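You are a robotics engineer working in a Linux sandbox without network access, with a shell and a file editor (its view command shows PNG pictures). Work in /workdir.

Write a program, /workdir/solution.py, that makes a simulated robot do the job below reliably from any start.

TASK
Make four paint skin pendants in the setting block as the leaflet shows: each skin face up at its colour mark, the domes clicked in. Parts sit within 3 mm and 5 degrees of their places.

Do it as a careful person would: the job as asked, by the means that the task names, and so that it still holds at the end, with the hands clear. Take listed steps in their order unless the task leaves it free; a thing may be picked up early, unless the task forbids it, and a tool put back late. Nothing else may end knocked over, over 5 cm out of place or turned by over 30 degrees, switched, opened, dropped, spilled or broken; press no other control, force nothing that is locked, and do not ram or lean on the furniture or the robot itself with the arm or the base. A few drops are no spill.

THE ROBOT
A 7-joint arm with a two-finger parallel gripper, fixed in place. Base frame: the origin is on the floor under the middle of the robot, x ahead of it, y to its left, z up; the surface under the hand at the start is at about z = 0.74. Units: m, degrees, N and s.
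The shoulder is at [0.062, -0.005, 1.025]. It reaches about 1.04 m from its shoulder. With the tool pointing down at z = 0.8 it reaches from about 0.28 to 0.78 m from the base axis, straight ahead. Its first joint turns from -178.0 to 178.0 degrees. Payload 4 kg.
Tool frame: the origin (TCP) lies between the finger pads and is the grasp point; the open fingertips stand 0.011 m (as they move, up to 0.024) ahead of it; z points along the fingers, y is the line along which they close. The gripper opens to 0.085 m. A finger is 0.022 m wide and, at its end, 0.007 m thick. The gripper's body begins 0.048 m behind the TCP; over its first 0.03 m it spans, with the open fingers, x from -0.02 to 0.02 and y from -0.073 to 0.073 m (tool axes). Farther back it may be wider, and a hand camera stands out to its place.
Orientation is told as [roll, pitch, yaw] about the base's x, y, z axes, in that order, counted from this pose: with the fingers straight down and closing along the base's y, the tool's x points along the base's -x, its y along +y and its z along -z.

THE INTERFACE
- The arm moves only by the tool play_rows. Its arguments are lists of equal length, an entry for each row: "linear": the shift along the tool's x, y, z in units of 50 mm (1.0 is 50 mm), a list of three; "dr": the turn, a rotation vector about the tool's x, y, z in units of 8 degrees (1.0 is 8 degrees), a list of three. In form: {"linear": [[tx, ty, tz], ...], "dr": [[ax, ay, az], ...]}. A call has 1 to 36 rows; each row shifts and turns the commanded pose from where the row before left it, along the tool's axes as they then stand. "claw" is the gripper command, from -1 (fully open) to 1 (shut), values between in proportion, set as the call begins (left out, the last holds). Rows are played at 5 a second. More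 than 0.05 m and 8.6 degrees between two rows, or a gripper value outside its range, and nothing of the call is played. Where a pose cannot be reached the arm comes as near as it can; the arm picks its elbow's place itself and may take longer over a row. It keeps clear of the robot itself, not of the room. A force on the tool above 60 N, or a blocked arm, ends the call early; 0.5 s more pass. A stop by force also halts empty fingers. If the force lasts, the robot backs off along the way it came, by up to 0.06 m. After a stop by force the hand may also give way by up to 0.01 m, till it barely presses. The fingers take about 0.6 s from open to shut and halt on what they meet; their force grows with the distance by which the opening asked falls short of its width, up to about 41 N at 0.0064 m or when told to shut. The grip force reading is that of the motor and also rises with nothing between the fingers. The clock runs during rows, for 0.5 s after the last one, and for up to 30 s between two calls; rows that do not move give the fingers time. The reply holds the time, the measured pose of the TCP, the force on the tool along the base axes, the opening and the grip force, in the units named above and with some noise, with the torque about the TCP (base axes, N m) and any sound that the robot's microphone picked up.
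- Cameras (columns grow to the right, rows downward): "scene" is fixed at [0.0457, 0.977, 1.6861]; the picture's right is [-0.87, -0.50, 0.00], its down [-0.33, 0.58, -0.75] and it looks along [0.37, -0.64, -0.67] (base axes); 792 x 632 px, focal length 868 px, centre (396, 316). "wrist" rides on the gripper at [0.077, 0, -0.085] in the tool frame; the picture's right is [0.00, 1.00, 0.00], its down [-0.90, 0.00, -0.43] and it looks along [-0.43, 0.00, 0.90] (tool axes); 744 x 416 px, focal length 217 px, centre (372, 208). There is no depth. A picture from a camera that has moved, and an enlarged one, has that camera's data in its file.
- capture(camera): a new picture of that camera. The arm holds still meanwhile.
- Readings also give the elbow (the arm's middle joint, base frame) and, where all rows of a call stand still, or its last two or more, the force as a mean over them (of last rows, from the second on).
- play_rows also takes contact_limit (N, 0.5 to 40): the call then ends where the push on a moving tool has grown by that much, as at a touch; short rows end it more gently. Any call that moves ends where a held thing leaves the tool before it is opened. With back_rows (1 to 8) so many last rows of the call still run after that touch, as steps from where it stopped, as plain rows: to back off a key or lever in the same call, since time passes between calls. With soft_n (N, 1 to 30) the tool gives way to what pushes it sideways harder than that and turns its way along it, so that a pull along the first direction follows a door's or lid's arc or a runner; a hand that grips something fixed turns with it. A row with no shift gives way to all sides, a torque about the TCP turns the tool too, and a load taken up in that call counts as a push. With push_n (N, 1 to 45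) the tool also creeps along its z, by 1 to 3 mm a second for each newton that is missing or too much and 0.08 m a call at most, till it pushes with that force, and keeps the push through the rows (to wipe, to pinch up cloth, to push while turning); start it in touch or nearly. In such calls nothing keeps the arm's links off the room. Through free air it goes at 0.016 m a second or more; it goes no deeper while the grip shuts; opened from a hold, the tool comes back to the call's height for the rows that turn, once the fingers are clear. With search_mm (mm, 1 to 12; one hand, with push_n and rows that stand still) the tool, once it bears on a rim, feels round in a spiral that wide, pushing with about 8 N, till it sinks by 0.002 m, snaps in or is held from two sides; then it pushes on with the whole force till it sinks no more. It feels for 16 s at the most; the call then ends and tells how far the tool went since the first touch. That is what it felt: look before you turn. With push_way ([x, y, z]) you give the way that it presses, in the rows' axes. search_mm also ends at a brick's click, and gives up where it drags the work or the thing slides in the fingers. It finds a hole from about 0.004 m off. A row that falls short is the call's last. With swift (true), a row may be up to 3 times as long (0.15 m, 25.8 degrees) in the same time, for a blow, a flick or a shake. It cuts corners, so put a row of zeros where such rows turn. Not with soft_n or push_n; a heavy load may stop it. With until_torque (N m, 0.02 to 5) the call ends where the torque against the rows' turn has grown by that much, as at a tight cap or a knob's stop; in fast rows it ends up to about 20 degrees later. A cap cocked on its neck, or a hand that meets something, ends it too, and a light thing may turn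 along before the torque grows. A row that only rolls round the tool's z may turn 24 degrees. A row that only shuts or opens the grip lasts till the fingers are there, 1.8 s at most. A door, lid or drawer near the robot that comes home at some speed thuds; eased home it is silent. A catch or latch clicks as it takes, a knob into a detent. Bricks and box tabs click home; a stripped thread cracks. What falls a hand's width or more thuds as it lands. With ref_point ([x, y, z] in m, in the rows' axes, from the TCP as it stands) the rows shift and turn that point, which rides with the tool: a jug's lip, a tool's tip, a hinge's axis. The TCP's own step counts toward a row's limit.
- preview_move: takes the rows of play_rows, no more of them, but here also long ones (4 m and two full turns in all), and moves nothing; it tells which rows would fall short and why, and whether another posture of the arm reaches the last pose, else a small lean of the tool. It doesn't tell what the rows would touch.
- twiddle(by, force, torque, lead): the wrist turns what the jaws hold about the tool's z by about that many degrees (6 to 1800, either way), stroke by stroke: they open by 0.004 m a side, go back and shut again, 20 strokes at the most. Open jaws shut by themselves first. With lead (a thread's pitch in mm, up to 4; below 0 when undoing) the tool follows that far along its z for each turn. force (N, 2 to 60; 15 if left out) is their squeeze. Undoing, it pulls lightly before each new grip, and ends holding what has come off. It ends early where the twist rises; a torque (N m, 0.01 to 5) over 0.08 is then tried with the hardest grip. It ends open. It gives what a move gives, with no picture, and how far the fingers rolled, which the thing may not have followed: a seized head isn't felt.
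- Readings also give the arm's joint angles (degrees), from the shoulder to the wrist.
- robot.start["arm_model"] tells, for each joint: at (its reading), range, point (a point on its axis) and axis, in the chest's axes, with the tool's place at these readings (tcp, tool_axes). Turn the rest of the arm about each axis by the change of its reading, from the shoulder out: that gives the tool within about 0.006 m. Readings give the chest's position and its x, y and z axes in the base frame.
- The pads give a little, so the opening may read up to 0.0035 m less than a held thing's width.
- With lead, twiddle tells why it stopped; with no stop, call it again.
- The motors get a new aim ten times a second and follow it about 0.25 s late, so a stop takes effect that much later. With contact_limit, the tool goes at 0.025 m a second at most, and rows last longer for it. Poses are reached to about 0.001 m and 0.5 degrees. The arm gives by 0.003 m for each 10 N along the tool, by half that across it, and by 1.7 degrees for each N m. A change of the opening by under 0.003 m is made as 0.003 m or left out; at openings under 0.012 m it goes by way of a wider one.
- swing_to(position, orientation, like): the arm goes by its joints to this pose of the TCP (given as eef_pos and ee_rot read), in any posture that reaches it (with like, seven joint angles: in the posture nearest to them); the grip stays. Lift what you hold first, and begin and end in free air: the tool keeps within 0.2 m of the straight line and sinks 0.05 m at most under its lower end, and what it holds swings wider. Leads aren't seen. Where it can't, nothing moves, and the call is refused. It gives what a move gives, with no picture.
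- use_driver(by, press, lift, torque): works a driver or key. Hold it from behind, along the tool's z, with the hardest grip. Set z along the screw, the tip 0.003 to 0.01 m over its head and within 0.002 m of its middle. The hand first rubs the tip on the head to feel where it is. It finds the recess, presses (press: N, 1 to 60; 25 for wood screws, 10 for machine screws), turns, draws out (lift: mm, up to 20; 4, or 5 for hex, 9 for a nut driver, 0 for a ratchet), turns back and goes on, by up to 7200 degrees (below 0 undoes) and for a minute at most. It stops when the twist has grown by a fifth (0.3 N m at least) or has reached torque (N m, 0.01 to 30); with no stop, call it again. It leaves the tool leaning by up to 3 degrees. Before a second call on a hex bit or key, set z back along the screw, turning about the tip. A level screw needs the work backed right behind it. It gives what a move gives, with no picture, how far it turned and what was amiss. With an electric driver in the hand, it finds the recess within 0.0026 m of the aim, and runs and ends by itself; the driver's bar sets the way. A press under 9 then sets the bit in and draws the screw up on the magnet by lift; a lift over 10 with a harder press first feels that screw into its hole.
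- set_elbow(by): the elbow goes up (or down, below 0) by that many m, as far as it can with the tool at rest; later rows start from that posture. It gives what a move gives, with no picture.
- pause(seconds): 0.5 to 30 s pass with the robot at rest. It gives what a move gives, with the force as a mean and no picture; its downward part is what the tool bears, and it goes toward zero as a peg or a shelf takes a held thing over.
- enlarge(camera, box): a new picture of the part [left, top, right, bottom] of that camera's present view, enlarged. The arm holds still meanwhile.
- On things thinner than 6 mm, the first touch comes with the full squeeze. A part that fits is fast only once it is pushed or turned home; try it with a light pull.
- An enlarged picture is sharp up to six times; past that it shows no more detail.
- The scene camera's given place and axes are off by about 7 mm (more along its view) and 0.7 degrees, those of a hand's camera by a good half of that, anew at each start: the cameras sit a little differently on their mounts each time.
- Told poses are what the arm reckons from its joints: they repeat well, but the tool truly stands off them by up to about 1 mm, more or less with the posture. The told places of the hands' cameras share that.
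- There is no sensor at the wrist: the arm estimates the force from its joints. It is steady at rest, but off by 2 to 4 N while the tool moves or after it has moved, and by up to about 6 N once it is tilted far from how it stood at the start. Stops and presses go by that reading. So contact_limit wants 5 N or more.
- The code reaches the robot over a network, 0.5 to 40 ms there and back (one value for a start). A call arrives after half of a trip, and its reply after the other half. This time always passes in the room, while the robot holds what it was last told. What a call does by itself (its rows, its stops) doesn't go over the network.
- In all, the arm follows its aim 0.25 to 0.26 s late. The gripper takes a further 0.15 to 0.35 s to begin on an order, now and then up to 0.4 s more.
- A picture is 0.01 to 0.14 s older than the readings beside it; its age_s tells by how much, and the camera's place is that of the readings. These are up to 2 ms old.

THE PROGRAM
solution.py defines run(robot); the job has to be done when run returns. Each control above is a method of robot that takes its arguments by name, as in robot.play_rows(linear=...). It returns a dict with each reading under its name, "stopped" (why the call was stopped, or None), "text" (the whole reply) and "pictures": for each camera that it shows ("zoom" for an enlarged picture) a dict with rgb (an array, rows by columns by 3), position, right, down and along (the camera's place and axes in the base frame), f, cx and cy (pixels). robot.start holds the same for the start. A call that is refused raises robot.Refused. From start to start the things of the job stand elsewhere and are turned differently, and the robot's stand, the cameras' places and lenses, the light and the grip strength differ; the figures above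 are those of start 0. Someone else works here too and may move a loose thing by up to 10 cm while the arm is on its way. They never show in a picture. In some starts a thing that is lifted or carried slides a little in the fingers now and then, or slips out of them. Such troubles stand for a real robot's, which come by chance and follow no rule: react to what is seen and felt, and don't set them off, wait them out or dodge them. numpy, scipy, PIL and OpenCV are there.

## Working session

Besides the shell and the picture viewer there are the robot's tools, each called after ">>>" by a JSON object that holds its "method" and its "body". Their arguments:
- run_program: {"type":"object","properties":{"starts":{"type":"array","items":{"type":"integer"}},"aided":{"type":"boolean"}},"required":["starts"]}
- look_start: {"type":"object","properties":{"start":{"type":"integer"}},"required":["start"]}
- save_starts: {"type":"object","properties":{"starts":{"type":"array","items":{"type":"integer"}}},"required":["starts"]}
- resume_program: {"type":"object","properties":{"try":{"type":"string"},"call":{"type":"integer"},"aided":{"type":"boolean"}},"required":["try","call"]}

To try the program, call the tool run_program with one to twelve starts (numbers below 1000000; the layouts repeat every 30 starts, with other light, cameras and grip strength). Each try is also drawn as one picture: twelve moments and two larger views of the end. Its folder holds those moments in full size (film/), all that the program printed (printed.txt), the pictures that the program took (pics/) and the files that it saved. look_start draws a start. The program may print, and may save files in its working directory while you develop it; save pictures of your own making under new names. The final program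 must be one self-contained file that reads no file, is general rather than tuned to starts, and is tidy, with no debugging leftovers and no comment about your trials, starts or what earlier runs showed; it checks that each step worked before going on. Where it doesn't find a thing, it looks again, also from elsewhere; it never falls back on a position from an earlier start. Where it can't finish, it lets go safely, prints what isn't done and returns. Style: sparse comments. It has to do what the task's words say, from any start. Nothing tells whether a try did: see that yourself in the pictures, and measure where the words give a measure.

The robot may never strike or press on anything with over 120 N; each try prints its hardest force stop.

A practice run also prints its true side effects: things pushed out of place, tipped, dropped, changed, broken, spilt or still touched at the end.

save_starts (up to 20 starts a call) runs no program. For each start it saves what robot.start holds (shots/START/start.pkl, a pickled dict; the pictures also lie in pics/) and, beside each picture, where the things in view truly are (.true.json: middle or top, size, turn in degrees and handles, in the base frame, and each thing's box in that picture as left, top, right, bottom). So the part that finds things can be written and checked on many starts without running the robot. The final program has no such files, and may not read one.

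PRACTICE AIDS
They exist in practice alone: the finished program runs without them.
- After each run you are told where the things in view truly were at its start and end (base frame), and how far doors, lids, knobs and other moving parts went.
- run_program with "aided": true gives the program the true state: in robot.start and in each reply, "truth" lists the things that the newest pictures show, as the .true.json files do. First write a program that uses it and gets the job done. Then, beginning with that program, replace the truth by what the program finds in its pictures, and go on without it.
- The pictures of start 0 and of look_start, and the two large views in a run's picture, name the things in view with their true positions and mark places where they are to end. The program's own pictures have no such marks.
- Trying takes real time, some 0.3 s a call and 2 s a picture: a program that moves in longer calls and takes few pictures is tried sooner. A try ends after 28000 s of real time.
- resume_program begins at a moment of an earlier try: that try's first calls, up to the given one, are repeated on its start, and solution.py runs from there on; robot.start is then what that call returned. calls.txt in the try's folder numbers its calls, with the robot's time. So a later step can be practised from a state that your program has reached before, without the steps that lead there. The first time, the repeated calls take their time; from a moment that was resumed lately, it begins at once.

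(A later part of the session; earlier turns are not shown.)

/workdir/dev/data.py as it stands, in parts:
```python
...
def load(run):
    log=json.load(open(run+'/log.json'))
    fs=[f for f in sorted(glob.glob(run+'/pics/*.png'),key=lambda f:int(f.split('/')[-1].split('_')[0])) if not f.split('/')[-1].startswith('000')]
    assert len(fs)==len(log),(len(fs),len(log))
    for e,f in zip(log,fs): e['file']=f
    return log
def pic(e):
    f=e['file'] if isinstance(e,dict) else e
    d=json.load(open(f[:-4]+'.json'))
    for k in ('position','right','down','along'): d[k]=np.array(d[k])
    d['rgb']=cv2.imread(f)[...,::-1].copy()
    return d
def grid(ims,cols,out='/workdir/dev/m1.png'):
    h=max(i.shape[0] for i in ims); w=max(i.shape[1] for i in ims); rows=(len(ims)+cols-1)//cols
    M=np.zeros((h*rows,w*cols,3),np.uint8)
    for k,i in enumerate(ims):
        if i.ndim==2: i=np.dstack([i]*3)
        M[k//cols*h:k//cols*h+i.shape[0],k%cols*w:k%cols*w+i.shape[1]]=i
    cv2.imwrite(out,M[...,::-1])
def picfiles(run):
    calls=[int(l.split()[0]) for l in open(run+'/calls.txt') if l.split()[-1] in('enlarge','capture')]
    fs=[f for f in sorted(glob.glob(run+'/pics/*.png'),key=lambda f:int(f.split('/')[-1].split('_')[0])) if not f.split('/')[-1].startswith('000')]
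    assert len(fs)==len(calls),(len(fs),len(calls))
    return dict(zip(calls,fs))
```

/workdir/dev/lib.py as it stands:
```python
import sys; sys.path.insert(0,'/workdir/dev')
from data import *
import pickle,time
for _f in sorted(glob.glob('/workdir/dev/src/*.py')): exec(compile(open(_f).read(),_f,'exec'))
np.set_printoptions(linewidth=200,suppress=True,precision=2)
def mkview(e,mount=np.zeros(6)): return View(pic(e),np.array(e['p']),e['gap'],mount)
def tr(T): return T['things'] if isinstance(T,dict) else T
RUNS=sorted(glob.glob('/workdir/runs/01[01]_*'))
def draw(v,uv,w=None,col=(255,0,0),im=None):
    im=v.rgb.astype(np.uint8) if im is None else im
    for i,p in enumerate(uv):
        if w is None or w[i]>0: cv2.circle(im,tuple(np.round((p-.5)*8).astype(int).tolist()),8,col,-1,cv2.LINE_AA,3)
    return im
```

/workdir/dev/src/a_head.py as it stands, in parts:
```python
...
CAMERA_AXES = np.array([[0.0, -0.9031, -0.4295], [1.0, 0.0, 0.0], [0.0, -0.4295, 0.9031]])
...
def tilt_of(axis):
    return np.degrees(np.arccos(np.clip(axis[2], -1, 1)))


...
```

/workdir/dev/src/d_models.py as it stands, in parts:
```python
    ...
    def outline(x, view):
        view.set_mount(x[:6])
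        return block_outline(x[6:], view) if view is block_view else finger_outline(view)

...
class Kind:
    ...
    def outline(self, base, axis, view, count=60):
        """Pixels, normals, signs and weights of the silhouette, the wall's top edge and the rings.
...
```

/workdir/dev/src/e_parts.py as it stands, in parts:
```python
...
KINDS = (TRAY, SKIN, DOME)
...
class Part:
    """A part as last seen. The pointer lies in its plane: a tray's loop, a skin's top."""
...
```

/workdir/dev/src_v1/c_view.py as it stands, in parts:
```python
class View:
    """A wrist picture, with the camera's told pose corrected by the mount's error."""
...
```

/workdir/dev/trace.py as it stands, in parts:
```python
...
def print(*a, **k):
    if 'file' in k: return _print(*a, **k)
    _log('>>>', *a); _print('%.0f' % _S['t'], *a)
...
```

>>> {"method": "run_program", "body": {"starts": [0,38,53], "aided": true}}

```text
start 0: the program ran to its end; ended at 2760 s after 2242 calls; force stops 0; side effects: none; picture: runs/013_start0/film.png
truly, at the start (base frame, m): setting block middle [0.618, 0.243, 0.753], turned -179.0 degrees; pendant tray middle [0.531, 0.358, 0.752], turned -64.0 degrees; pink paint skin disc middle [0.626, 0.014, 0.76], turned -87.0 degrees; pendant tray middle [0.672, 0.351, 0.754], turned 156.0 degrees; blue paint skin disc middle [0.564, -0.051, 0.76], turned -87.0 degrees; pendant tray middle [0.658, 0.441, 0.754], turned -149.0 degrees; orange paint skin disc middle [0.629, -0.048, 0.76], turned -87.0 degrees; pendant tray middle [0.614, 0.533, 0.751], turned -108.0 degrees; green paint skin disc middle [0.561, 0.011, 0.76], turned -87.0 degrees; clear dome middle [0.567, -0.114, 0.755], turned -87.0 degrees; clear dome middle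 [0.593, -0.209, 0.753], turned 169.0 degrees; clear dome middle [0.632, -0.111, 0.755], turned -87.0 degrees; clear dome middle [0.682, -0.127, 0.753], turned 104.0 degrees; paint skin board middle [0.6, -0.078, 0.749], turned -87.0 degrees
truly, at the end (base frame, m): setting block middle [0.618, 0.242, 0.753], turned -179.0 degrees; pendant tray middle [0.704, 0.233, 0.769], turned -179.0 degrees; pink paint skin disc middle [0.704, 0.236, 0.768], turned 4.0 degrees; pendant tray middle [0.647, 0.232, 0.769], turned -178.0 degrees; blue paint skin disc middle [0.647, 0.236, 0.768], turned 15.0 degrees; pendant tray middle [0.588, 0.229, 0.769], turned -180.0 degrees; orange paint skin disc middle [0.588, 0.232, 0.768], turned 11.0 degrees; pendant tray middle [0.532, 0.229, 0.769], turned -179.0 degrees; clear dome middle [0.623, 0.182, 0.746], turned 124.0 degrees; clear dome middle [0.532, 0.233, 0.777], turned -73.0 degrees; clear dome middle [0.645, 0.222, 0.78], turned 70.0 degrees; clear dome middle [0.789, -0.098, 0.746], turned 11.0 degrees; paint skin board middle [0.6, -0.077, 0.749], turned -87.0 degrees
210 Pendant 1, tray: the tray sits askew.
694 Pendant 1, dome: the fingers missed a tray.
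726 Pendant 1, dome: the fingers missed a tray.
773 Pendant 1, dome: the fingers missed a tray.
904 Pendant 2, dome: a tray slipped from the fingers.
955 Pendant 2, dome: the fingers missed a tray.
999 Pendant 2, dome: the fingers missed a tray.
1206 Pendant 3, dome: a part stays askew.
1296 Pendant 3, dome: a part stays askew.
1390 Pendant 3, dome: a part stays askew.
1403 Pendant 4, dome: a dome slipped from the fingers.
1502 Pendant 4, dome: the fingers missed a tray.
1534 Pendant 4, dome: the skin is not in its tray.
1834 Pendant 4, skin: no skin is to be found.
2280 Pendant 4, skin: no skin is to be found.
2759 Pendant 4, skin: no skin is to be found.
2760 Not done: pendant 1 lacks dome, click, last look
2760 Not done: pendant 2 lacks dome, click, last look
2760 Not done: pendant 3 lacks dome, click, last look
2760 Not done: pendant 4 lacks skin, dome, click, last look
2760 end, 2242 calls, real 1124 s

start 38: the program ran to its end; ended at 1119 s after 1049 calls; force stops 0; side effects: none; picture: runs/013_start38/film.png
truly, at the start (base frame, m): setting block middle [0.593, 0.198, 0.753], turned -64.0 degrees; pendant tray middle [0.529, 0.371, 0.752], turned -111.0 degrees; pink paint skin disc middle [0.614, 0.005, 0.76], turned -84.0 degrees; pendant tray middle [0.564, 0.499, 0.754], turned 77.0 degrees; blue paint skin disc middle [0.557, -0.064, 0.76], turned -84.0 degrees; pendant tray middle [0.608, 0.387, 0.754], turned -43.0 degrees; orange paint skin disc middle [0.621, -0.057, 0.76], turned -84.0 degrees; pendant tray middle [0.692, 0.489, 0.75], turned -70.0 degrees; green paint skin disc middle [0.55, -0.002, 0.76], turned -84.0 degrees; clear dome middle [0.563, -0.127, 0.755], turned -84.0 degrees; clear dome middle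 [0.629, -0.216, 0.753], turned -171.0 degrees; clear dome middle [0.665, -0.127, 0.755], turned -149.0 degrees; clear dome middle [0.682, -0.178, 0.753], turned 86.0 degrees; pendant tray board middle [0.607, 0.447, 0.744], turned -90.0 degrees
truly, at the end (base frame, m): setting block middle [0.594, 0.198, 0.753], turned -64.0 degrees; pendant tray middle [0.567, 0.282, 0.769], turned -62.0 degrees; pink paint skin disc middle [0.563, 0.279, 0.768], turned -45.0 degrees; pendant tray middle [0.618, 0.177, 0.769], turned -64.0 degrees; blue paint skin disc middle [0.556, -0.064, 0.76], turned -86.0 degrees; pendant tray middle [0.593, 0.229, 0.769], turned -64.0 degrees; orange paint skin disc middle [0.621, -0.058, 0.76], turned -85.0 degrees; pendant tray middle [0.642, 0.124, 0.769], turned -65.0 degrees; green paint skin disc middle [0.601, 0.113, 0.765], turned -32.0 degrees; clear dome middle [0.563, 0.28, 0.777], turned -41.0 degrees; clear dome middle [0.629, -0.216, 0.753], turned -170.0 degrees; clear dome middle [0.665, -0.127, 0.755], turned -149.0 degrees; clear dome middle [0.682, -0.178, 0.753], turned 86.0 degrees; paint skin board middle [0.594, -0.088, 0.749], turned -84.0 degrees; pendant leaflet middle [0.883, 0.196, 0.873], turned -104.0 degrees; pendant tray board middle [0.607, 0.447, 0.744], turned -90.0 degrees
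507 Pendant 1, skin: a part stays askew.
605 Pendant 1, skin: a part stays askew.
653 Pendant 2, skin: the fingers missed a skin.
676 Pendant 2, skin: the fingers missed a skin.
701 Pendant 2, skin: the fingers missed a skin.
726 Pendant 3, skin: the fingers missed a skin.
750 Pendant 3, skin: the fingers missed a skin.
774 Pendant 3, skin: the fingers missed a skin.
799 Pendant 4, skin: the fingers missed a skin.
825 Pendant 4, skin: a skin slipped from the fingers.
850 Pendant 4, skin: the fingers missed a skin.
918 Pendant 1, dome: the fingers missed a tray.
999 Pendant 1, dome: a tray is no longer where it was.
1066 Pendant 1, dome: the fingers missed a tray.
1119 Not done: pendant 1 lacks dome, click, last look
1119 Not done: pendant 2 lacks skin, dome, click, last look
1119 Not done: pendant 3 lacks skin, dome, click, last look
1119 Not done: pendant 4 lacks skin, dome, click, last look
1119 end, 1049 calls, real 463 s

start 53: the program ran to its end; ended at 4748 s after 3831 calls; force stops 0; side effects: none; picture: runs/013_start53/film.png
truly, at the start (base frame, m): setting block middle [0.61, 0.233, 0.753], turned -167.0 degrees; pendant tray middle [0.628, 0.395, 0.754], turned -78.0 degrees; pink paint skin disc middle [0.68, 0.01, 0.76], turned -88.0 degrees; pendant tray middle [0.651, 0.54, 0.754], turned -65.0 degrees; blue paint skin disc middle [0.618, -0.054, 0.76], turned -88.0 degrees; pendant tray middle [0.719, 0.426, 0.754], turned -110.0 degrees; orange paint skin disc middle [0.683, -0.052, 0.76], turned -88.0 degrees; pendant tray middle [0.608, 0.451, 0.754], turned 21.0 degrees; green paint skin disc middle [0.615, 0.008, 0.76], turned -88.0 degrees; clear dome middle [0.578, -0.119, 0.753], turned -78.0 degrees; clear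 dome middle [0.577, -0.189, 0.752], turned 170.0 degrees; clear dome middle [0.685, -0.115, 0.755], turned -88.0 degrees; clear dome middle [0.661, -0.21, 0.754], turned 115.0 degrees; paint skin board middle [0.654, -0.081, 0.749], turned -88.0 degrees
truly, at the end (base frame, m): setting block middle [0.61, 0.233, 0.753], turned -167.0 degrees; pendant tray middle [0.699, 0.239, 0.769], turned -168.0 degrees; pendant tray middle [0.529, 0.202, 0.769], turned -169.0 degrees; blue paint skin disc middle [0.641, 0.232, 0.768], turned 26.0 degrees; pendant tray middle [0.642, 0.227, 0.769], turned -167.0 degrees; orange paint skin disc middle [0.584, 0.219, 0.768], turned 23.0 degrees; pendant tray middle [0.585, 0.214, 0.769], turned -167.0 degrees; green paint skin disc middle [0.528, 0.207, 0.768], turned 10.0 degrees; clear dome middle [0.698, 0.244, 0.776], turned 34.0 degrees; clear dome middle [0.577, -0.189, 0.752], turned 170.0 degrees; clear dome middle [0.657, 0.156, 0.746], turned 6.0 degrees; clear dome middle [0.553, 0.129, 0.746], turned 154.0 degrees; paint skin board middle [0.654, -0.081, 0.749], turned -88.0 degrees; pendant leaflet middle [0.942, 0.174, 0.873], turned -92.0 degrees; pendant tray board middle [0.655, 0.447, 0.744], turned -78.0 degrees
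598 Pendant 3, skin: something lies in the nest.
627 Pendant 3, skin: the tray is not in its nest.
1075 Pendant 3, skin: no skin is to be found.
1320 Pendant 2, dome: the fingers missed a tray.
1392 Pendant 2, dome: something lies in the nest.
1420 Pendant 2, dome: the tray is not in its nest.
1498 Pendant 2, tray: something lies in the nest.
1915 Pendant 2, skin: no skin is to be found.
2459 Pendant 2, skin: no skin is to be found.
2989 Pendant 2, skin: no skin is to be found.
3127 Pendant 4, dome: something lies in the nest.
3159 Pendant 4, dome: the tray is not in its nest.
3643 Pendant 4, skin: no skin is to be found.
4165 Pendant 4, skin: no skin is to be found.
4735 Pendant 4, skin: no skin is to be found.
4748 Not done: pendant 2 lacks skin, dome, click, last look
4748 Not done: pendant 3 lacks skin, dome, click, last look
4748 Not done: pendant 4 lacks skin, dome, click, last look
4748 end, 3831 calls, real 1909 s
```

```bash
cd /workdir/runs; grep -h "review\|>>>\|=====" 013_start0/trace.txt | head -75 | cut -c1-130
```

```text
 209.9 #194   review tray [704.5 233.7 764.4] tilt 3.6 sc 0.78 sh 0.92  d [ 0.5 -2.2  0.6] dt 3.6
 209.9 #194 review loop 0.1 askew tray
 209.9 #194 >>> Pendant 1, tray: the tray sits askew.
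 209.9 #194 take_step =========== 0 [0, 0, 0, 0]
 247.9 #227   review tray [704.4 234.8 763. ] tilt 0.6 sc 0.79 sh 0.91  d [ 0.5 -1.1 -0.9] dt 0.6
 247.9 #227 review loop 0.2 askew None
 247.9 #227 take_step =========== 0 [1, 0, 0, 0]
 296.9 #269   review tray [645.  233.8 763.2] tilt 0.7 sc 0.77 sh 0.89  d [-1.  -0.5 -0.3] dt 0.7
 296.9 #269 review loop -0.7 askew None
 296.9 #269 take_step =========== 1 [1, 1, 0, 0]
 373.6 #335   review tray [587.7 232.4 763.3] tilt 0.7 sc 0.77 sh 0.93  d [-0.7 -0.5 -0.3] dt 0.7
 373.6 #335 review loop 0.1 askew None
 373.6 #335 take_step =========== 2 [1, 1, 1, 0]
 455.5 #401   review tray [529.3 231.5 763.5] tilt 0.6 sc 0.75 sh 0.90  d [-1.  -0.2  0.2] dt 0.6
 455.5 #401 review loop -0.2 askew None
 455.5 #401 take_step =========== 3 [1, 1, 1, 1]
 497.9 #440   review tray [704.4 234.8 763.1] tilt 0.5 sc 0.74 sh 0.90  d [ 0.2 -1.1 -0.5] dt 0.5
 497.9 #440   review skin [704.3 234.4 765.9] tilt 1.4 sc 0.55 sh 0.87 hue 0 0.00 d [-0.1 -0.4 -0.5] dt 1.4
 497.9 #440 review loop 0.4 askew None
 497.9 #440 take_step =========== 0 [2, 1, 1, 1]
 535.1 #474   review tray [645.  233.6 763.4] tilt 1.1 sc 0.74 sh 0.89  d [-1.2 -0.6 -0.1] dt 1.1
 535.1 #474   review skin [645.1 233.4 766.2] tilt 1.1 sc 0.58 sh 0.81 hue 0 0.00 d [ 0.1 -0.2 -0.4] dt 1.1
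 535.1 #474 review loop -0.3 askew None
 535.1 #474 take_step =========== 1 [2, 2, 1, 1]
 584.9 #518   review tray [588.  232.5 763.2] tilt 0.9 sc 0.75 sh 0.88  d [-0.3 -0.7 -0.7] dt 0.9
 584.9 #518   review skin [588.  231.9 766.1] tilt 3.3 sc 0.56 sh 0.88 hue 0 0.00 d [-0.  -0.6 -0.3] dt 3.3
 584.9 #518 review loop -0.5 askew None
 584.9 #518 take_step =========== 2 [2, 2, 2, 1]
 620.2 #552   review tray [529.4 231.4 763.3] tilt 0.9 sc 0.75 sh 0.89  d [-0.9 -0.1 -0. ] dt 0.9
 620.2 #552   review skin [529.7 231.6 765.9] tilt 0.5 sc 0.57 sh 0.91 hue 0 0.00 d [ 0.3  0.2 -0.6] dt 0.5
 620.2 #552 review loop -0.4 askew None
 620.2 #552 take_step =========== 3 [2, 2, 2, 2]
 683.8 #606   review tray [704.2 234.5 763.2] tilt 1.0 sc 0.65 sh 0.77  d [ 0.  -0.1 -0.5] dt 1.0
 683.8 #606 review loop -22.1 askew tray
 694.5 #614 >>> Pendant 1, dome: the fingers missed a tray.
 706.2 #627 take_step =========== 0 [2, 2, 2, 2]
 715.7 #639   review tray [704.9 235.2 763.3] tilt 0.5 sc 0.67 sh 0.82  d [ 0.9  0.5 -0.4] dt 0.5
 715.7 #639 review loop -32.0 askew tray
 725.5 #647 >>> Pendant 1, dome: the fingers missed a tray.
 751.3 #672 take_step =========== 0 [2, 2, 2, 2]
 760.2 #684   review tray [704.6 235.5 763.2] tilt 0.4 sc 0.66 sh 0.81  d [ 0.5  0.7 -0.5] dt 0.4
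 760.2 #684 review loop -31.5 askew tray
 772.6 #692 >>> Pendant 1, dome: the fingers missed a tray.
 798.6 #717 take_step =========== 0 [2, 2, 2, 2]
 890.9 #785   review tray [646.2 233.  765.1] tilt 5.0 sc 0.63 sh 0.65  d [-0.1 -0.7  1.2] dt 5.0
 890.9 #785 review loop -12.2 askew tray
 904.4 #793 >>> Pendant 2, dome: a tray slipped from the fingers.
 933.0 #818 take_step =========== 1 [2, 2, 2, 2]
 944.9 #830   review tray [644.3 232.4 766.1] tilt 6.6 sc 0.64 sh 0.56  d [-2.  -1.3  2.6] dt 6.6
 944.9 #830 review loop 46.7 askew tray
 955.0 #838 >>> Pendant 2, dome: the fingers missed a tray.
 978.6 #863 take_step =========== 1 [2, 2, 2, 2]
 989.4 #875   review tray [644.9 233.7 763.7] tilt 2.3 sc 0.64 sh 0.72  d [-1.2  0.1  0. ] dt 2.3
 989.4 #875 review loop 42.5 askew tray
 999.4 #883 >>> Pendant 2, dome: the fingers missed a tray.
1024.1 #908 take_step =========== 1 [2, 2, 2, 2]
1089.3 #962   review tray [588.1 231.1 763.1] tilt 0.6 sc 0.66 sh 0.76  d [-0.  -1.2 -0.5] dt 0.6
1089.3 #962 review loop -158.2 askew tray
1132.8 #995   review tray [587.1 231.9 764.6] tilt 4.0 sc 0.71 sh 0.86  d [-1.  -0.7  0.6] dt 4.0
1132.8 #995 review loop 146.2 askew tray
1172.6 #1028   review tray [587.1 232.  763.5] tilt 1.0 sc 0.76 sh 0.89  d [-0.9 -0.4 -0.2] dt 1.0
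1172.6 #1028   review dome [586.9 232.4 767.9] tilt 14.9 sc 0.66 sh 0.66  d [-0.3  0.4 -1.6] dt 14.9
1172.6 #1028 review loop -1.0 askew dome
1194.1 #1048   review tray [587.3 231.5 763.1] tilt 1.0 sc 0.75 sh 0.86  d [-1.  -1.1 -0.7] dt 1.0
1194.1 #1048   review dome [587.2 231.5 766.3] tilt 15.8 sc 0.65 sh 0.55  d [-0.1  0.1 -2.8] dt 15.8
1194.1 #1048 review loop -0.9 askew dome
1206.5 #1055 >>> Pendant 3, dome: a part stays askew.
1206.5 #1055 take_step =========== 2 [2, 2, 2, 2]
1217.0 #1068   review tray [587.4 231.6 763.3] tilt 0.9 sc 0.76 sh 0.87  d [-0.8 -1.  -0.7] dt 0.9
1217.0 #1068   review dome [586.6 232.8 768.5] tilt 12.8 sc 0.66 sh 0.62  d [-0.8  1.3 -0.8] dt 12.8
1217.0 #1068 review loop -1.0 askew dome
1238.8 #1088   review tray [587.4 231.4 763.2] tilt 0.9 sc 0.76 sh 0.89  d [-1.  -0.9 -0.7] dt 0.9
1238.8 #1088   review dome [587.7 231.8 768.6] tilt 10.0 sc 0.66 sh 0.61  d [ 0.3  0.4 -0.6] dt 10.0
1238.8 #1088 review loop -0.8 askew dome
1261.8 #1108   review tray [587.4 231.6 763.3] tilt 0.8 sc 0.77 sh 0.87  d [-0.7 -0.9 -0.6] dt 0.8
```

```bash
cd /workdir/runs; awk '$1>625 && $1<660' 013_start38/trace.txt | cut -c1-130;  awk '$1>770 && $1<830' 013_start38/trace.txt | cut -c1-130
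```

```text
 629.7 #559 nudge 
 634.4 #563 see_block True nest 0 [563.4 278.8 764.6] yaw -64.5
 640.6 #572   review tray [563.6 279.8 764.8] tilt 0.5 sc 0.59 sh 0.79  d [0.2 1.  0.2] dt 0.5
 640.6 #572   review skin [561.8 280.2 769.4] tilt 4.9 sc 0.51 sh 0.64 hue 0 0.00 d [-1.8  0.3  1.5] dt 4.9
 640.6 #572 review loop 2.5 askew None
 640.6 #572 take_step =========== 0 [2, 1, 1, 1]
 640.6 #572 plan_grip skin lean 0 slant 0 spin -1 h -1.5
 646.6 #576   pick skin [556.3 -64.6 759.3] tilt 0.2 sc 0.58 sh 1.00 hue -145 0.51 d [-0.2 -0.1 -0.1] dt 0.2
 650.8 #579 let_go at [556.4 -63.9 759.3] spin -0 lean 0.1
 653.4 #581 >>> Pendant 2, skin: the fingers missed a skin.
 771.7 #689 let_go at [621.4 -58.6 759.8] spin 43 lean 0.1
 774.3 #691 >>> Pendant 3, skin: the fingers missed a skin.
 786.4 #704 identify [621.9 -57.6] -> skin [620.5 -58.3 759.6] tilt 0.2 sc 0.52 sh 1.00 hue 25 0.60
 786.4 #704 look_for 7 parts 0 spots
 786.4 #704 take_step =========== 2 [2, 1, 1, 1]
 786.4 #704 plan_grip skin lean 0 slant 0 spin -0 h -1.5
 792.4 #708   pick skin [550.   -3.  759.6] tilt 0.0 sc 0.57 sh 0.97 hue 141 0.38 d [ 0.2 -0.3 -0. ] dt 0.0
 796.4 #711 let_go at [550.   -1.6 759.6] spin -0 lean 0.2
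 799.0 #713 >>> Pendant 4, skin: the fingers missed a skin.
 809.7 #726 identify [550.4  -4.1] -> skin [550.   -4.  759.7] tilt 0.0 sc 0.47 sh 0.91 hue 141 0.38
 809.7 #726 look_for 7 parts 0 spots
 809.7 #726 take_step =========== 3 [2, 1, 1, 1]
 809.7 #726 plan_grip skin lean 0 slant 0 spin -22 h -1.5
 814.5 #730   pick skin [550.2  -4.  759.6] tilt 0.1 sc 0.64 sh 0.90 hue 141 0.38 d [ 0.3  0.  -0.1] dt 0.1
 820.6 #736   check_held skin [549.8  -3.1 802.8] tilt 0.3 sc 0.56 sh 0.89 hue 141 0.38 d [-0.3  0.2  0. ] dt 0.2
 820.6 #736   check_held skin [550.   -3.3 803.5] tilt 2.8 sc 0.60 sh 0.93 hue 141 0.38 d [-0.   0.   0.7] dt 2.7
 820.6 #736 check_held base [-0.6 -0.1 23.3] axis [-0.3  0.2] gap 28.9 
 824.1 #739 see_block True nest 3 [638.4 122.1 764.3] yaw -64.5
 824.1 #740   insert tray [637.8 121.1 764.4] tilt 0.1 sc 0.75 sh 0.87  d [-0.6 -0.9  0.1] dt 0.1
 824.7 #741    ! stopped in row 1: the held thing left the tool; the commanded pose is now the measured one  [602.5 107.2 826.4] [
 824.7 #741 >>> Pendant 4, skin: a skin slipped from the fingers.
```

```bash
cd /workdir/dev; cat >> lib.py <<'E'
KN={k.name:k for k in KINDS}
def P_(d):
    if d is None: return None
    p=Part(KN[d['kind']],d['base'].copy(),d['axis'].copy(),d['score']); p.pointer=d['pointer']; p.share=d['share']; p.colour=d['colour']; return p
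class Rec:
    def __init__(s,run):
        s.run=run if run.startswith('/') else '/workdir/runs/'+run
        d=pickle.load(open(s.run+'/rec.pkl','rb')); s.rec=d['rec']; s.views=d['views']; s.files=picfiles(s.run)
    def view(s,n):
        e=s.views[n]; v=View(pic(s.files[n]),e['p'],e['gap'],e['mount']); v.no=n; return v
    def truth(s,n,name,near):
        T=s.views[n]['truth']
        if not T: return None
        c=[t for t in tr(T) if name in t['name'] and 'board' not in t['name']]
        return min(c,key=lambda t:np.linalg.norm(np.array(t['centre'])-near),default=None)
def show(v,parts=(),scale=.66,crop=None):
    im=v.rgb.astype(np.uint8)
    for p,col in zip(parts,((255,0,0),(0,255,0),(0,255,255))):
        o=p.kind.outline(p.base,p.axis,v); draw(v,o[0],o[3],col,im)
    if crop: im=im[:,372-crop:372+crop]
    return cv2.resize(im,None,fx=scale,fy=scale,interpolation=cv2.INTER_AREA)
E
cat > t16.py <<'E'
from lib import *
ims=[]
for run,n in (('013_start0',606),('013_start0',1028),('013_start38',572)):
    R=Rec(run); es=[e for e in R.rec if e['who']=='review' and e['views'][-1]==n]
    for k in es[0]['views']: ims.append(show(R.view(k),[P_(e['result']) for e in es],1,240))
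    for nm in ('tray','dome','skin'): print(R.truth(n,nm,es[0]['result']['base']))
grid(ims,3)
E
python t16.py; grep -h "check_held base" ../runs/013_start*/trace.txt | awk '{for(i=1;i<=NF;i++) if($i=="gap") printf "%s ", $(i+1)}'
```

```text
{'name': 'pendant tray', 'centre': [0.705, 0.232, 0.769], 'size': [0.036, 0.044, 0.01], 'yaw': -178.0, 'tilt': 0, 'foot_top_z': [0.764, 0.773]}
{'name': 'clear dome', 'centre': [0.711, 0.213, 0.777], 'size': [0.03, 0.03, 0.013], 'yaw': 14.0, 'tilt': 31, 'foot_top_z': [0.763, 0.79]}
{'name': 'pink paint skin disc', 'centre': [0.705, 0.235, 0.768], 'size': [0.029, 0.029, 0.002], 'yaw': 4.0, 'tilt': 0, 'foot_top_z': [0.767, 0.769]}
{'name': 'pendant tray', 'centre': [0.588, 0.229, 0.769], 'size': [0.036, 0.044, 0.01], 'yaw': -180.0, 'tilt': 0, 'foot_top_z': [0.764, 0.773]}
{'name': 'clear dome', 'centre': [0.645, 0.222, 0.78], 'size': [0.03, 0.03, 0.013], 'yaw': 70.0, 'tilt': 0, 'foot_top_z': [0.773, 0.786]}
{'name': 'orange paint skin disc', 'centre': [0.588, 0.233, 0.768], 'size': [0.029, 0.029, 0.002], 'yaw': 12.0, 'tilt': 0, 'foot_top_z': [0.767, 0.769]}
{'name': 'pendant tray', 'centre': [0.567, 0.282, 0.769], 'size': [0.036, 0.044, 0.01], 'yaw': -62.0, 'tilt': 0, 'foot_top_z': [0.764, 0.773]}
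{'name': 'clear dome', 'centre': [0.563, -0.127, 0.755], 'size': [0.03, 0.03, 0.013], 'yaw': -84.0, 'tilt': 0, 'foot_top_z': [0.749, 0.762]}
{'name': 'pink paint skin disc', 'centre': [0.576, 0.28, 0.775], 'size': [0.029, 0.029, 0.002], 'yaw': -49.0, 'tilt': 0, 'foot_top_z': [0.773, 0.776]}
35.7 35.7 35.7 35.7 35.7 35.7 35.3 35.3 35.3 34.9 35.7 35.7 29.2 29.2 29.2 28.8 28.8 28.3 28.3 28.3 28.3 29.2 29.2 30.0 30.0 30.0 30.0 30.0 30.0 30.0 30.0 30.0 30.0 30.0 30.0 30.0 30.0 30.0 30.0 30.0 35.7 35.7 34.9 34.9 29.6 30.4 30.0 30.0 35.7 35.7 35.7 35.7 35.7 35.4 35.7 35.7 35.7 28.9 28.9 28.9 28.9 28.9 28.9 28.9 30.3 30.3 35.5 35.5 34.8 35.5 35.5 35.2 35.2 34.8 35.5 35.5 29.2 29.2 29.2 29.2 28.9 28.9 28.9 28.9 28.9 28.9 35.2 35.2 35.5 35.5 35.5 29.2 29.2 29.2 29.2 29.2 30.3 30.3 30.0 30.0 30.0 30.0 30.0 34.4 34.4 35.5 35.5 35.5 34.4 34.4 34.4 34.4 34.4 34.4 30.0 30.0 30.0 30.0 30.0 30.0 35.2 35.2 34.8 35.5 35.5 35.2 35.2 35.2 35.2 
```

View /workdir/dev/m1.png

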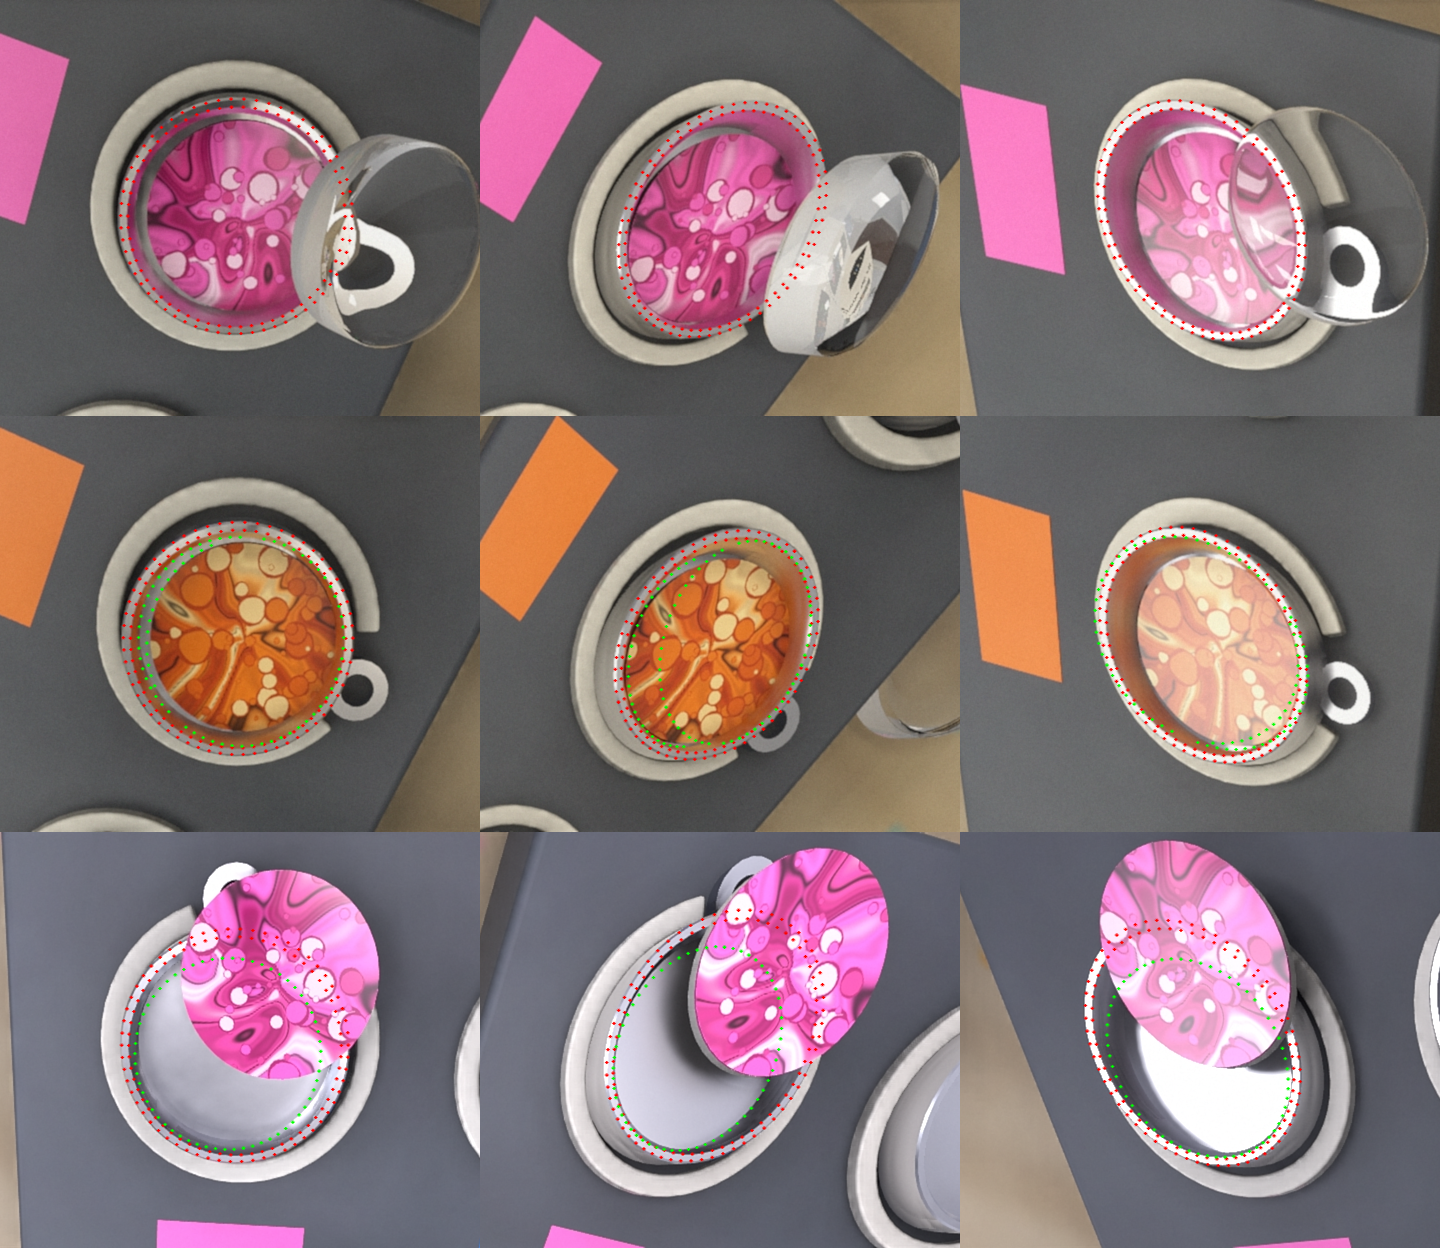

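```bash
cd /workdir/runs; awk '$1>625 && $1<682' 013_start0/trace.txt | cut -c1-150;  awk '$1>380 && $1<432' 013_start38/trace.txt | cut -c1-150
```

```text
 626.2 #556   pick dome [ 631.  -112.1  748.7] tilt 0.0 sc 0.79 sh 0.99  d [ 0.6 -0.   0. ] dt 0.0
 632.7 #562   check_held dome [ 630.9 -113.   797.5] tilt 0.1 sc 0.58 sh 0.86  d [ 0.1  0.  -0. ] dt 0.1
 632.7 #562   check_held dome [ 630.5 -112.9  797. ] tilt 0.1 sc 0.61 sh 0.86  d [-0.3  0.1 -0.5] dt 0.2
 632.7 #562 check_held base [ 0.  -0.1 26.5] axis [-0.2  0. ] gap 30.0 
 637.2 #565 see_block True nest 0 [704.5 236.  763.3] yaw -178.6
 637.2 #566   insert tray [705.  234.6 763.4] tilt 0.0 sc 0.82 sh 0.95  d [ 0.6 -1.4  0. ] dt 0.0
 639.7 #569   check_held dome [704.3 234.3 783.3] tilt 0.0 sc 0.48 sh 0.86  d [-0.  0.  0.] dt 0.1
 639.7 #569   check_held dome [704.2 245.7 794.4] tilt 33.0 sc 0.66 sh 0.88  d [-0.1 11.4 11.1] dt 33.0
 639.7 #569 check_held base [11.4  0.1 15.4] axis [31.  -1.4] gap 30.0 
 644.6 #570    ! stopped in row 21:  [705.2 224.4 798.3] [-1.1, 2.0, 3.4] 0.03
 647.8 #574   check_held dome [704.4 236.5 791.2] tilt 0.8 sc 0.64 sh 0.74  d [-0.4 -1.4  0.1] dt 0.3
 647.8 #574   check_held dome [704.3 236.5 786.9] tilt 20.7 sc 0.79 sh 0.76  d [-0.5 -1.4 -4.1] dt 20.1
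 647.8 #574 check_held base [ 8.  -0.3 18. ] axis [12.5 -0.5] gap 30.0 
 650.6 #575    ! stopped in row 10:  [704.7 225.1 798.5] [-0.1, 0.1, 0.0] 0.03
 653.6 #579   check_held dome [706.1 230.1 783.9] tilt 0.4 sc 0.24 sh 0.67  d [ 0.1  0.2 -0.1] dt 0.4
 653.6 #579   check_held dome [704.4 238.5 784.3] tilt 11.2 sc 0.80 sh 0.85  d [-1.6  8.6  0.3] dt 11.2
 653.6 #579 check_held base [16.5 -1.7 19.6] axis [23.1 -1.5] gap 30.0 
 656.1 #580    ! stopped in row 8:   [707.1 213.7 799.2] [-1.3, 0.0, 3.6] 0.03
 659.0 #584   check_held dome [704.8 234.6 786.3] tilt 0.8 sc 0.51 sh 0.69  d [-1.9  3.3 -0.1] dt 0.4
 659.0 #584   check_held dome [704.9 236.1 785.5] tilt 6.1 sc 0.81 sh 0.82  d [-1.8  4.7 -1. ] dt 5.6
 659.0 #584 check_held base [20.4 -3.3 22.5] axis [18.1  0.2] gap 30.0 
 661.9 #585    ! stopped in row 10:  [710.  203.4 796.6] [-1.2, 1.1, 2.6] 0.03
 664.9 #589   check_held dome [704.7 236.4 783.5] tilt 0.4 sc 0.40 sh 0.71  d [-0.5  4.7 -0.2] dt 0.2
 664.9 #589   check_held dome [704.7 234.9 782.8] tilt 16.4 sc 0.74 sh 0.86  d [-0.6  3.3 -0.8] dt 16.6
 664.9 #589 check_held base [23.3 -3.8 24.3] axis [32.8 -0.6] gap 30.0 
 668.2 #590    ! stopped in row 12:  [709.7 200.2 793.2] [1.0, 1.3, 1.7] 0.03
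 669.2 #591 let_go at [705.4 233.1 785.1] spin 74 lean 32.3
 677.3 #597 see_block True nest 0 [704.1 234.7 763.8] yaw -178.9
 380.9 #355   check_held skin [562.8 279.4 784.3] tilt 0.4 sc 0.47 sh 0.89 hue -44 0.25 d [ 0.  -0.1 -0. ] dt 0.1
 380.9 #355   check_held skin [573.1 283.9 793.9] tilt 43.2 sc 0.55 sh 0.86 hue -44 0.25 d [10.3  4.4  9.6] dt 43.5
 380.9 #355 check_held base [11.1  0.5 11.8] axis [39.5  2.2] gap 28.9 
 384.8 #356    ! stopped in row 16:  [555.9 276.6 799. ] [-1.9, 1.0, 1.8] 0.0289
 388.4 #360   check_held skin [559.7 280.7 795.5] tilt 1.9 sc 0.56 sh 0.50 hue -38 0.34 d [-3.4 -0.4 -0.2] dt 0.1
 388.4 #360   check_held skin [560.1 278.6 794. ] tilt 8.3 sc 0.85 sh 0.81 hue -38 0.34 d [-3.  -2.5 -1.6] dt 10.3
 388.4 #360 check_held base [ 7.3  1.3 10.3] axis [45.9  4.7] gap 28.9 
 391.1 #361    ! stopped in row 9:   [548.4 277.8 792.8] [-1.1, 0.7, -0.5] 0.0289
 394.2 #365   check_held skin [558.7 280.9 791.8] tilt 0.9 sc 0.51 sh 0.66 hue -36 0.43 d [-2.8 -0.5  0. ] dt 0.1
 394.2 #365   check_held skin [557.1 279.7 795.8] tilt 8.1 sc 0.72 sh 0.68 hue -36 0.43 d [-4.5 -1.6  4. ] dt 7.6
 394.2 #365 check_held base [7.8 1.1 4. ] axis [44.4 12.2] gap 28.9 
 396.1 #366    ! stopped in row 5:   [549.7 278.  792.4] [-1.8, 2.4, -0.1] 0.0289
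 399.2 #370   check_held skin [564.6 283.4 801.7] tilt 2.3 sc 0.44 sh 0.56 hue -37 0.37 d [-0. -0.  0.] dt 0.1
 399.2 #370   check_held skin [559.  283.2 807.4] tilt 21.5 sc 0.65 sh 0.72 hue -37 0.37 d [-5.6 -0.2  5.7] dt 19.2
 399.2 #370 check_held base [ 9.8  0.  -3.7] axis [30.  14.8] gap 28.9 
 401.3 #371    ! stopped in row 6:   [562.2 283.8 800.1] [-0.6, 1.0, 0.4] 0.0289
 404.4 #375   check_held skin [571.3 279.2 804.8] tilt 1.9 sc 0.21 sh 0.65 hue -39 0.30 d [ 2.1  0.5 -0. ] dt 0.2
 404.4 #375   check_held skin [575.8 281.6 796. ] tilt 32.1 sc 0.52 sh 0.69 hue -39 0.30 d [ 6.6  2.9 -8.9] dt 33.7
 404.4 #375 check_held base [10.8 -1.9  7.6] axis [50.4 18.1] gap 28.9 
 405.7 #376    ! stopped in row 2:   [564.8 273.6 797. ] [-0.2, 2.2, 1.4] 0.0289
 406.7 #377 let_go at [575.9 281.  796.8] spin 0 lean 38.7
 413.1 #383 see_block True nest 0 [563.5 278.9 764.4] yaw -64.5
 419.4 #392   review tray [563.4 279.8 764.9] tilt 0.6 sc 0.58 sh 0.77  d [-0.1  0.9  0.5] dt 0.6
 419.4 #392   review skin [560.3 279.6 768.7] tilt 15.1 sc 0.51 sh 0.62 hue 0 0.00 d [-3.1 -0.2  0.6] dt 15.1
 419.4 #392 review loop 2.2 askew skin
 429.1 #395    ! stopped in row 16:  [560.5 280.1 799.1] [0.8, -1.3, 1.8] 0.034
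```

```bash
cd /workdir; cat > solution.py <<'E'
def run(robot):
    print(robot.start['text'][:600])
    claw=1-2*(0.0293-0.0035)/0.085
    r=robot.play_rows(linear=[[0,0,0]],dr=[[0,0,0]],claw=claw); print(r['clock'],r['finger_gap'],r['grasp_force'],r['eef_pos'],r['stopped'])
    for k in range(2):
        r=robot.pause(seconds=0.5); print(r['clock'],r['finger_gap'],r['grasp_force'])
    robot.enlarge(camera='wrist',box=[279,200,465,304])
    r=robot.play_rows(linear=[[0,0,0]],dr=[[0,0,0]],claw=1-2*(0.0293-0.007)/0.085); print(r['clock'],r['finger_gap'],r['grasp_force'],r['eef_pos'],r['stopped'])
E
cd dev; cat > t17.py <<'E'
from lib import *
import sys
for run in sys.argv[1:]:
    R=Rec(run); print(run); last=None; line=''
    for e in R.rec:
        if e['who']=='pick':
            if line: print(line)
            line='%s #%d '%(e['part']['kind'],e['views'][0])
        if e['who']=='check_held' and e['views'][0]!=last:
            last=n=e['views'][0]; v=R.views[n]; d=json.load(open(R.files[n][:-4]+'.json'))
            rot=np.array([d['right'],d['down'],d['along']]).T@CAMERA_AXES.T
            t=R.truth(n,e['part']['kind'],v['p']+rot[:,2]*.023)
            if t is None: line+=' None'; continue
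            q=(np.array(t['centre'])-v['p'])@rot*1e3
            line+=' (%.0f %.0f %.0f t%.0f)'%(*q,t['tilt']-tilt_of(-rot[:,2]))
    print(line)
E
python t17.py 013_start0 013_start38 013_start53 | grep "(" | cut -c1-170
```

```text
tray #165  (4 -1 21 t2) (3 -0 21 t2)
tray #198  (3 -0 22 t1) (3 -1 22 t0)
tray #240  (3 0 23 t0) (3 -0 23 t0)
tray #282  (2 3 23 t-8)
tray #306  (4 -1 21 t0) (4 -0 22 t-0)
tray #348  (2 3 22 t8)
tray #372  (6 -1 22 t0) (4 -0 23 t-1)
skin #405  (0 -1 20 t1) (2 0 21 t-1) (2 1 21 t-1)
skin #444  (2 -1 21 t2) (3 0 20 t-1)
skin #478  (1 -1 19 t1) (3 1 19 t-0) (2 1 19 t-0) (2 -0 18 t-0)
skin #522  (0 -1 19 t1) (1 -0 19 t-0)
dome #556  (1 -1 20 t-0) (2 1 20 t-0) (2 0 20 t-4) (2 1 20 t-5) (2 1 20 t-4) (2 0 20 t-5)
dome #721  (5 -1 17 t16)
dome #745  (1 -1 20 t0) (2 0 20 t-0) (2 1 20 t-0) (2 0 19 t0)
dome #912  (1 -1 20 t-0) (1 1 21 t0) (2 0 20 t-28) (2 0 20 t-27) (2 -0 20 t-2) (2 1 20 t-9)
tray #966  (-3 0 21 t0) (-4 -1 22 t1)
tray #999  (7 -2 22 t2) (4 -1 22 t0)
dome #1219  (3 -1 25 t15)
dome #1249  (1 -0 19 t0)
dome #1273  (1 -1 19 t0) (2 -0 19 t0)
tray #159  (4 -0 23 t-0) (5 -1 23 t1)
tray #201  (5 -1 21 t-0) (5 -1 21 t0)
tray #243  (6 1 24 t0) (5 -1 23 t0)
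tray #285  (2 -0 24 t-2)
tray #309  (6 -1 21 t-0) (6 -1 21 t0)
skin #342  (-1 -0 21 t1) (-1 -1 21 t1) (-1 -0 20 t-0) (0 -1 20 t-5) (0 -1 20 t-5) (-1 -1 20 t-11)
skin #730  (-0 -0 22 t1)
dome #789  (-1 -0 22 t0) (-1 -1 23 t0)
tray #174  (3 -3 22 t0) (3 -2 23 t0)
tray #216  (3 3 22 t-16)
tray #240  (5 0 21 t0) (5 0 22 t-1)
tray #282  (5 -1 23 t0) (5 -1 23 t0)
tray #324  (4 1 23 t-15)
tray #348  (5 -0 21 t0) (4 -0 22 t0)
skin #381  (-0 0 22 t1) (-0 0 21 t-0) (0 0 22 t0) (0 -0 22 t-0)
skin #425  (-1 0 20 t1) (-0 -0 21 t-0) (-0 0 20 t-1)
skin #464  (1 -0 20 t1) (2 -0 20 t-0) (1 -0 20 t-4)
tray #503  (-1 2 22 t2) (-1 2 23 t-6)
tray #598  (4 0 21 t0)
tray #622  (4 1 22 t0) (4 -0 22 t0)
skin #914  (-0 -0 20 t1) (0 -0 21 t-1) (-1 0 20 t-0) (-1 0 20 t-0) (-1 -0 20 t-0)
dome #999  (2 -1 21 t-1) (1 -1 21 t1)
dome #1056  (-0 0 19 t0) (0 0 19 t1) (-0 -0 19 t-0) (0 -0 19 t0) (0 -1 18 t0)
tray #1158  (0 -1 24 t-7) (-1 -1 24 t-6)
tray #1256  (5 0 22 t0) (6 0 22 t8) (6 0 19 t14)
tray #1293  (5 1 23 t0) (5 1 22 t1) (5 1 21 t14) (5 1 21 t-14) (5 1 21 t-14) (5 1 21 t-13)
dome #2427  (-5 -0 23 t27)
dome #2451  (-0 -1 19 t0) (1 -0 19 t-1) (0 0 20 t-1) (0 0 19 t-1) (0 -0 20 t-1)
tray #2500  (4 1 23 t0) (5 2 23 t2) (6 1 19 t24)
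tray #2561  (6 0 20 t0) (5 0 21 t1) (5 0 19 t16) (5 0 19 t-4) (5 1 18 t-32) (5 1 19 t-32)
```

>>> {"method": "resume_program", "body": {"try": "013_start38", "call": 578}}

```text
start 38: the program ran to its end; ended at 654 s after 5 calls; force stops 0; side effects: pd skin blue is still touched; picture: runs/014_start38/film.png
truly, at the start (base frame, m): setting block middle [0.593, 0.198, 0.753], turned -64.0 degrees; pendant tray middle [0.529, 0.371, 0.752], turned -111.0 degrees; pink paint skin disc middle [0.614, 0.005, 0.76], turned -84.0 degrees; pendant tray middle [0.564, 0.499, 0.754], turned 77.0 degrees; blue paint skin disc middle [0.557, -0.064, 0.76], turned -84.0 degrees; pendant tray middle [0.608, 0.387, 0.754], turned -43.0 degrees; orange paint skin disc middle [0.621, -0.057, 0.76], turned -84.0 degrees; pendant tray middle [0.692, 0.489, 0.75], turned -70.0 degrees; green paint skin disc middle [0.55, -0.002, 0.76], turned -84.0 degrees; clear dome middle [0.563, -0.127, 0.755], turned -84.0 degrees; clear dome middle [0.629, -0.216, 0.753], turned -171.0 degrees; clear dome middle [0.665, -0.127, 0.755], turned -149.0 degrees; clear dome middle [0.682, -0.178, 0.753], turned 86.0 degrees; pendant tray board middle [0.607, 0.447, 0.744], turned -90.0 degrees
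truly, at the end (base frame, m): setting block middle [0.594, 0.198, 0.753], turned -64.0 degrees; pendant tray middle [0.567, 0.282, 0.769], turned -62.0 degrees; pink paint skin disc middle [0.576, 0.28, 0.775], turned -49.0 degrees; pendant tray middle [0.618, 0.177, 0.769], turned -64.0 degrees; blue paint skin disc middle [0.556, -0.066, 0.762], turned -85.0 degrees; pendant tray middle [0.593, 0.229, 0.769], turned -64.0 degrees; orange paint skin disc middle [0.621, -0.057, 0.76], turned -84.0 degrees; pendant tray middle [0.642, 0.124, 0.769], turned -65.0 degrees; green paint skin disc middle [0.55, -0.002, 0.76], turned -84.0 degrees; clear dome middle [0.563, -0.127, 0.755], turned -84.0 degrees; clear dome middle [0.629, -0.216, 0.753], turned -170.0 degrees; clear dome middle [0.665, -0.127, 0.755], turned -149.0 degrees; clear dome middle [0.682, -0.178, 0.753], turned 86.0 degrees; paint skin board middle [0.594, -0.088, 0.749], turned -84.0 degrees; pair of blue shorts middle [0.883, -0.234, 0.773], its own corners (two of the hem, then the upper outer ends) [[0.929, -0.244, 0.741], [0.92, -0.115, 0.741], [0.816, -0.116, 0.746], [0.79, -0.264, 0.742]], the middle of its top edge [0.863, -0.158, 0.741], 18% lying open; pendant leaflet middle [0.883, 0.196, 0.873], turned -104.0 degrees
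clock: 649.5
eef_pos: [0.5572, -0.0637, 0.7845]
ee_rot: [0.1, -0.1, 172.7]
contact_force: [0.0, 0.2, 1.0]
ft_torque: [0.02, -0.01, 0.06]
finger_gap: 0.0408
grasp_force: 0.0
joint angles: [8.4, 45.7, 25.7, 94.9, -25.7, 45.5, 21.5]
elbow: [0.3608, 0.0381, 1.317]
joints allow a turn about the tool's z of: [230.0, -220.0]
chest position: [-0.0, 0.0002, 1.0249]
chest axes: [[1.0, 0.0, 0.0], [0.0, 1.0, 0.0], [0.0, 0.0, 1.0]]
650.8 0.0255 0.1 [0.5572, -0.0637, 0.7846] None
651.8 0.0255 0.7
652.8 0.0255 0.0
654.1 0.0228 0.3 [0.5572, -0.0637, 0.7846] None
```

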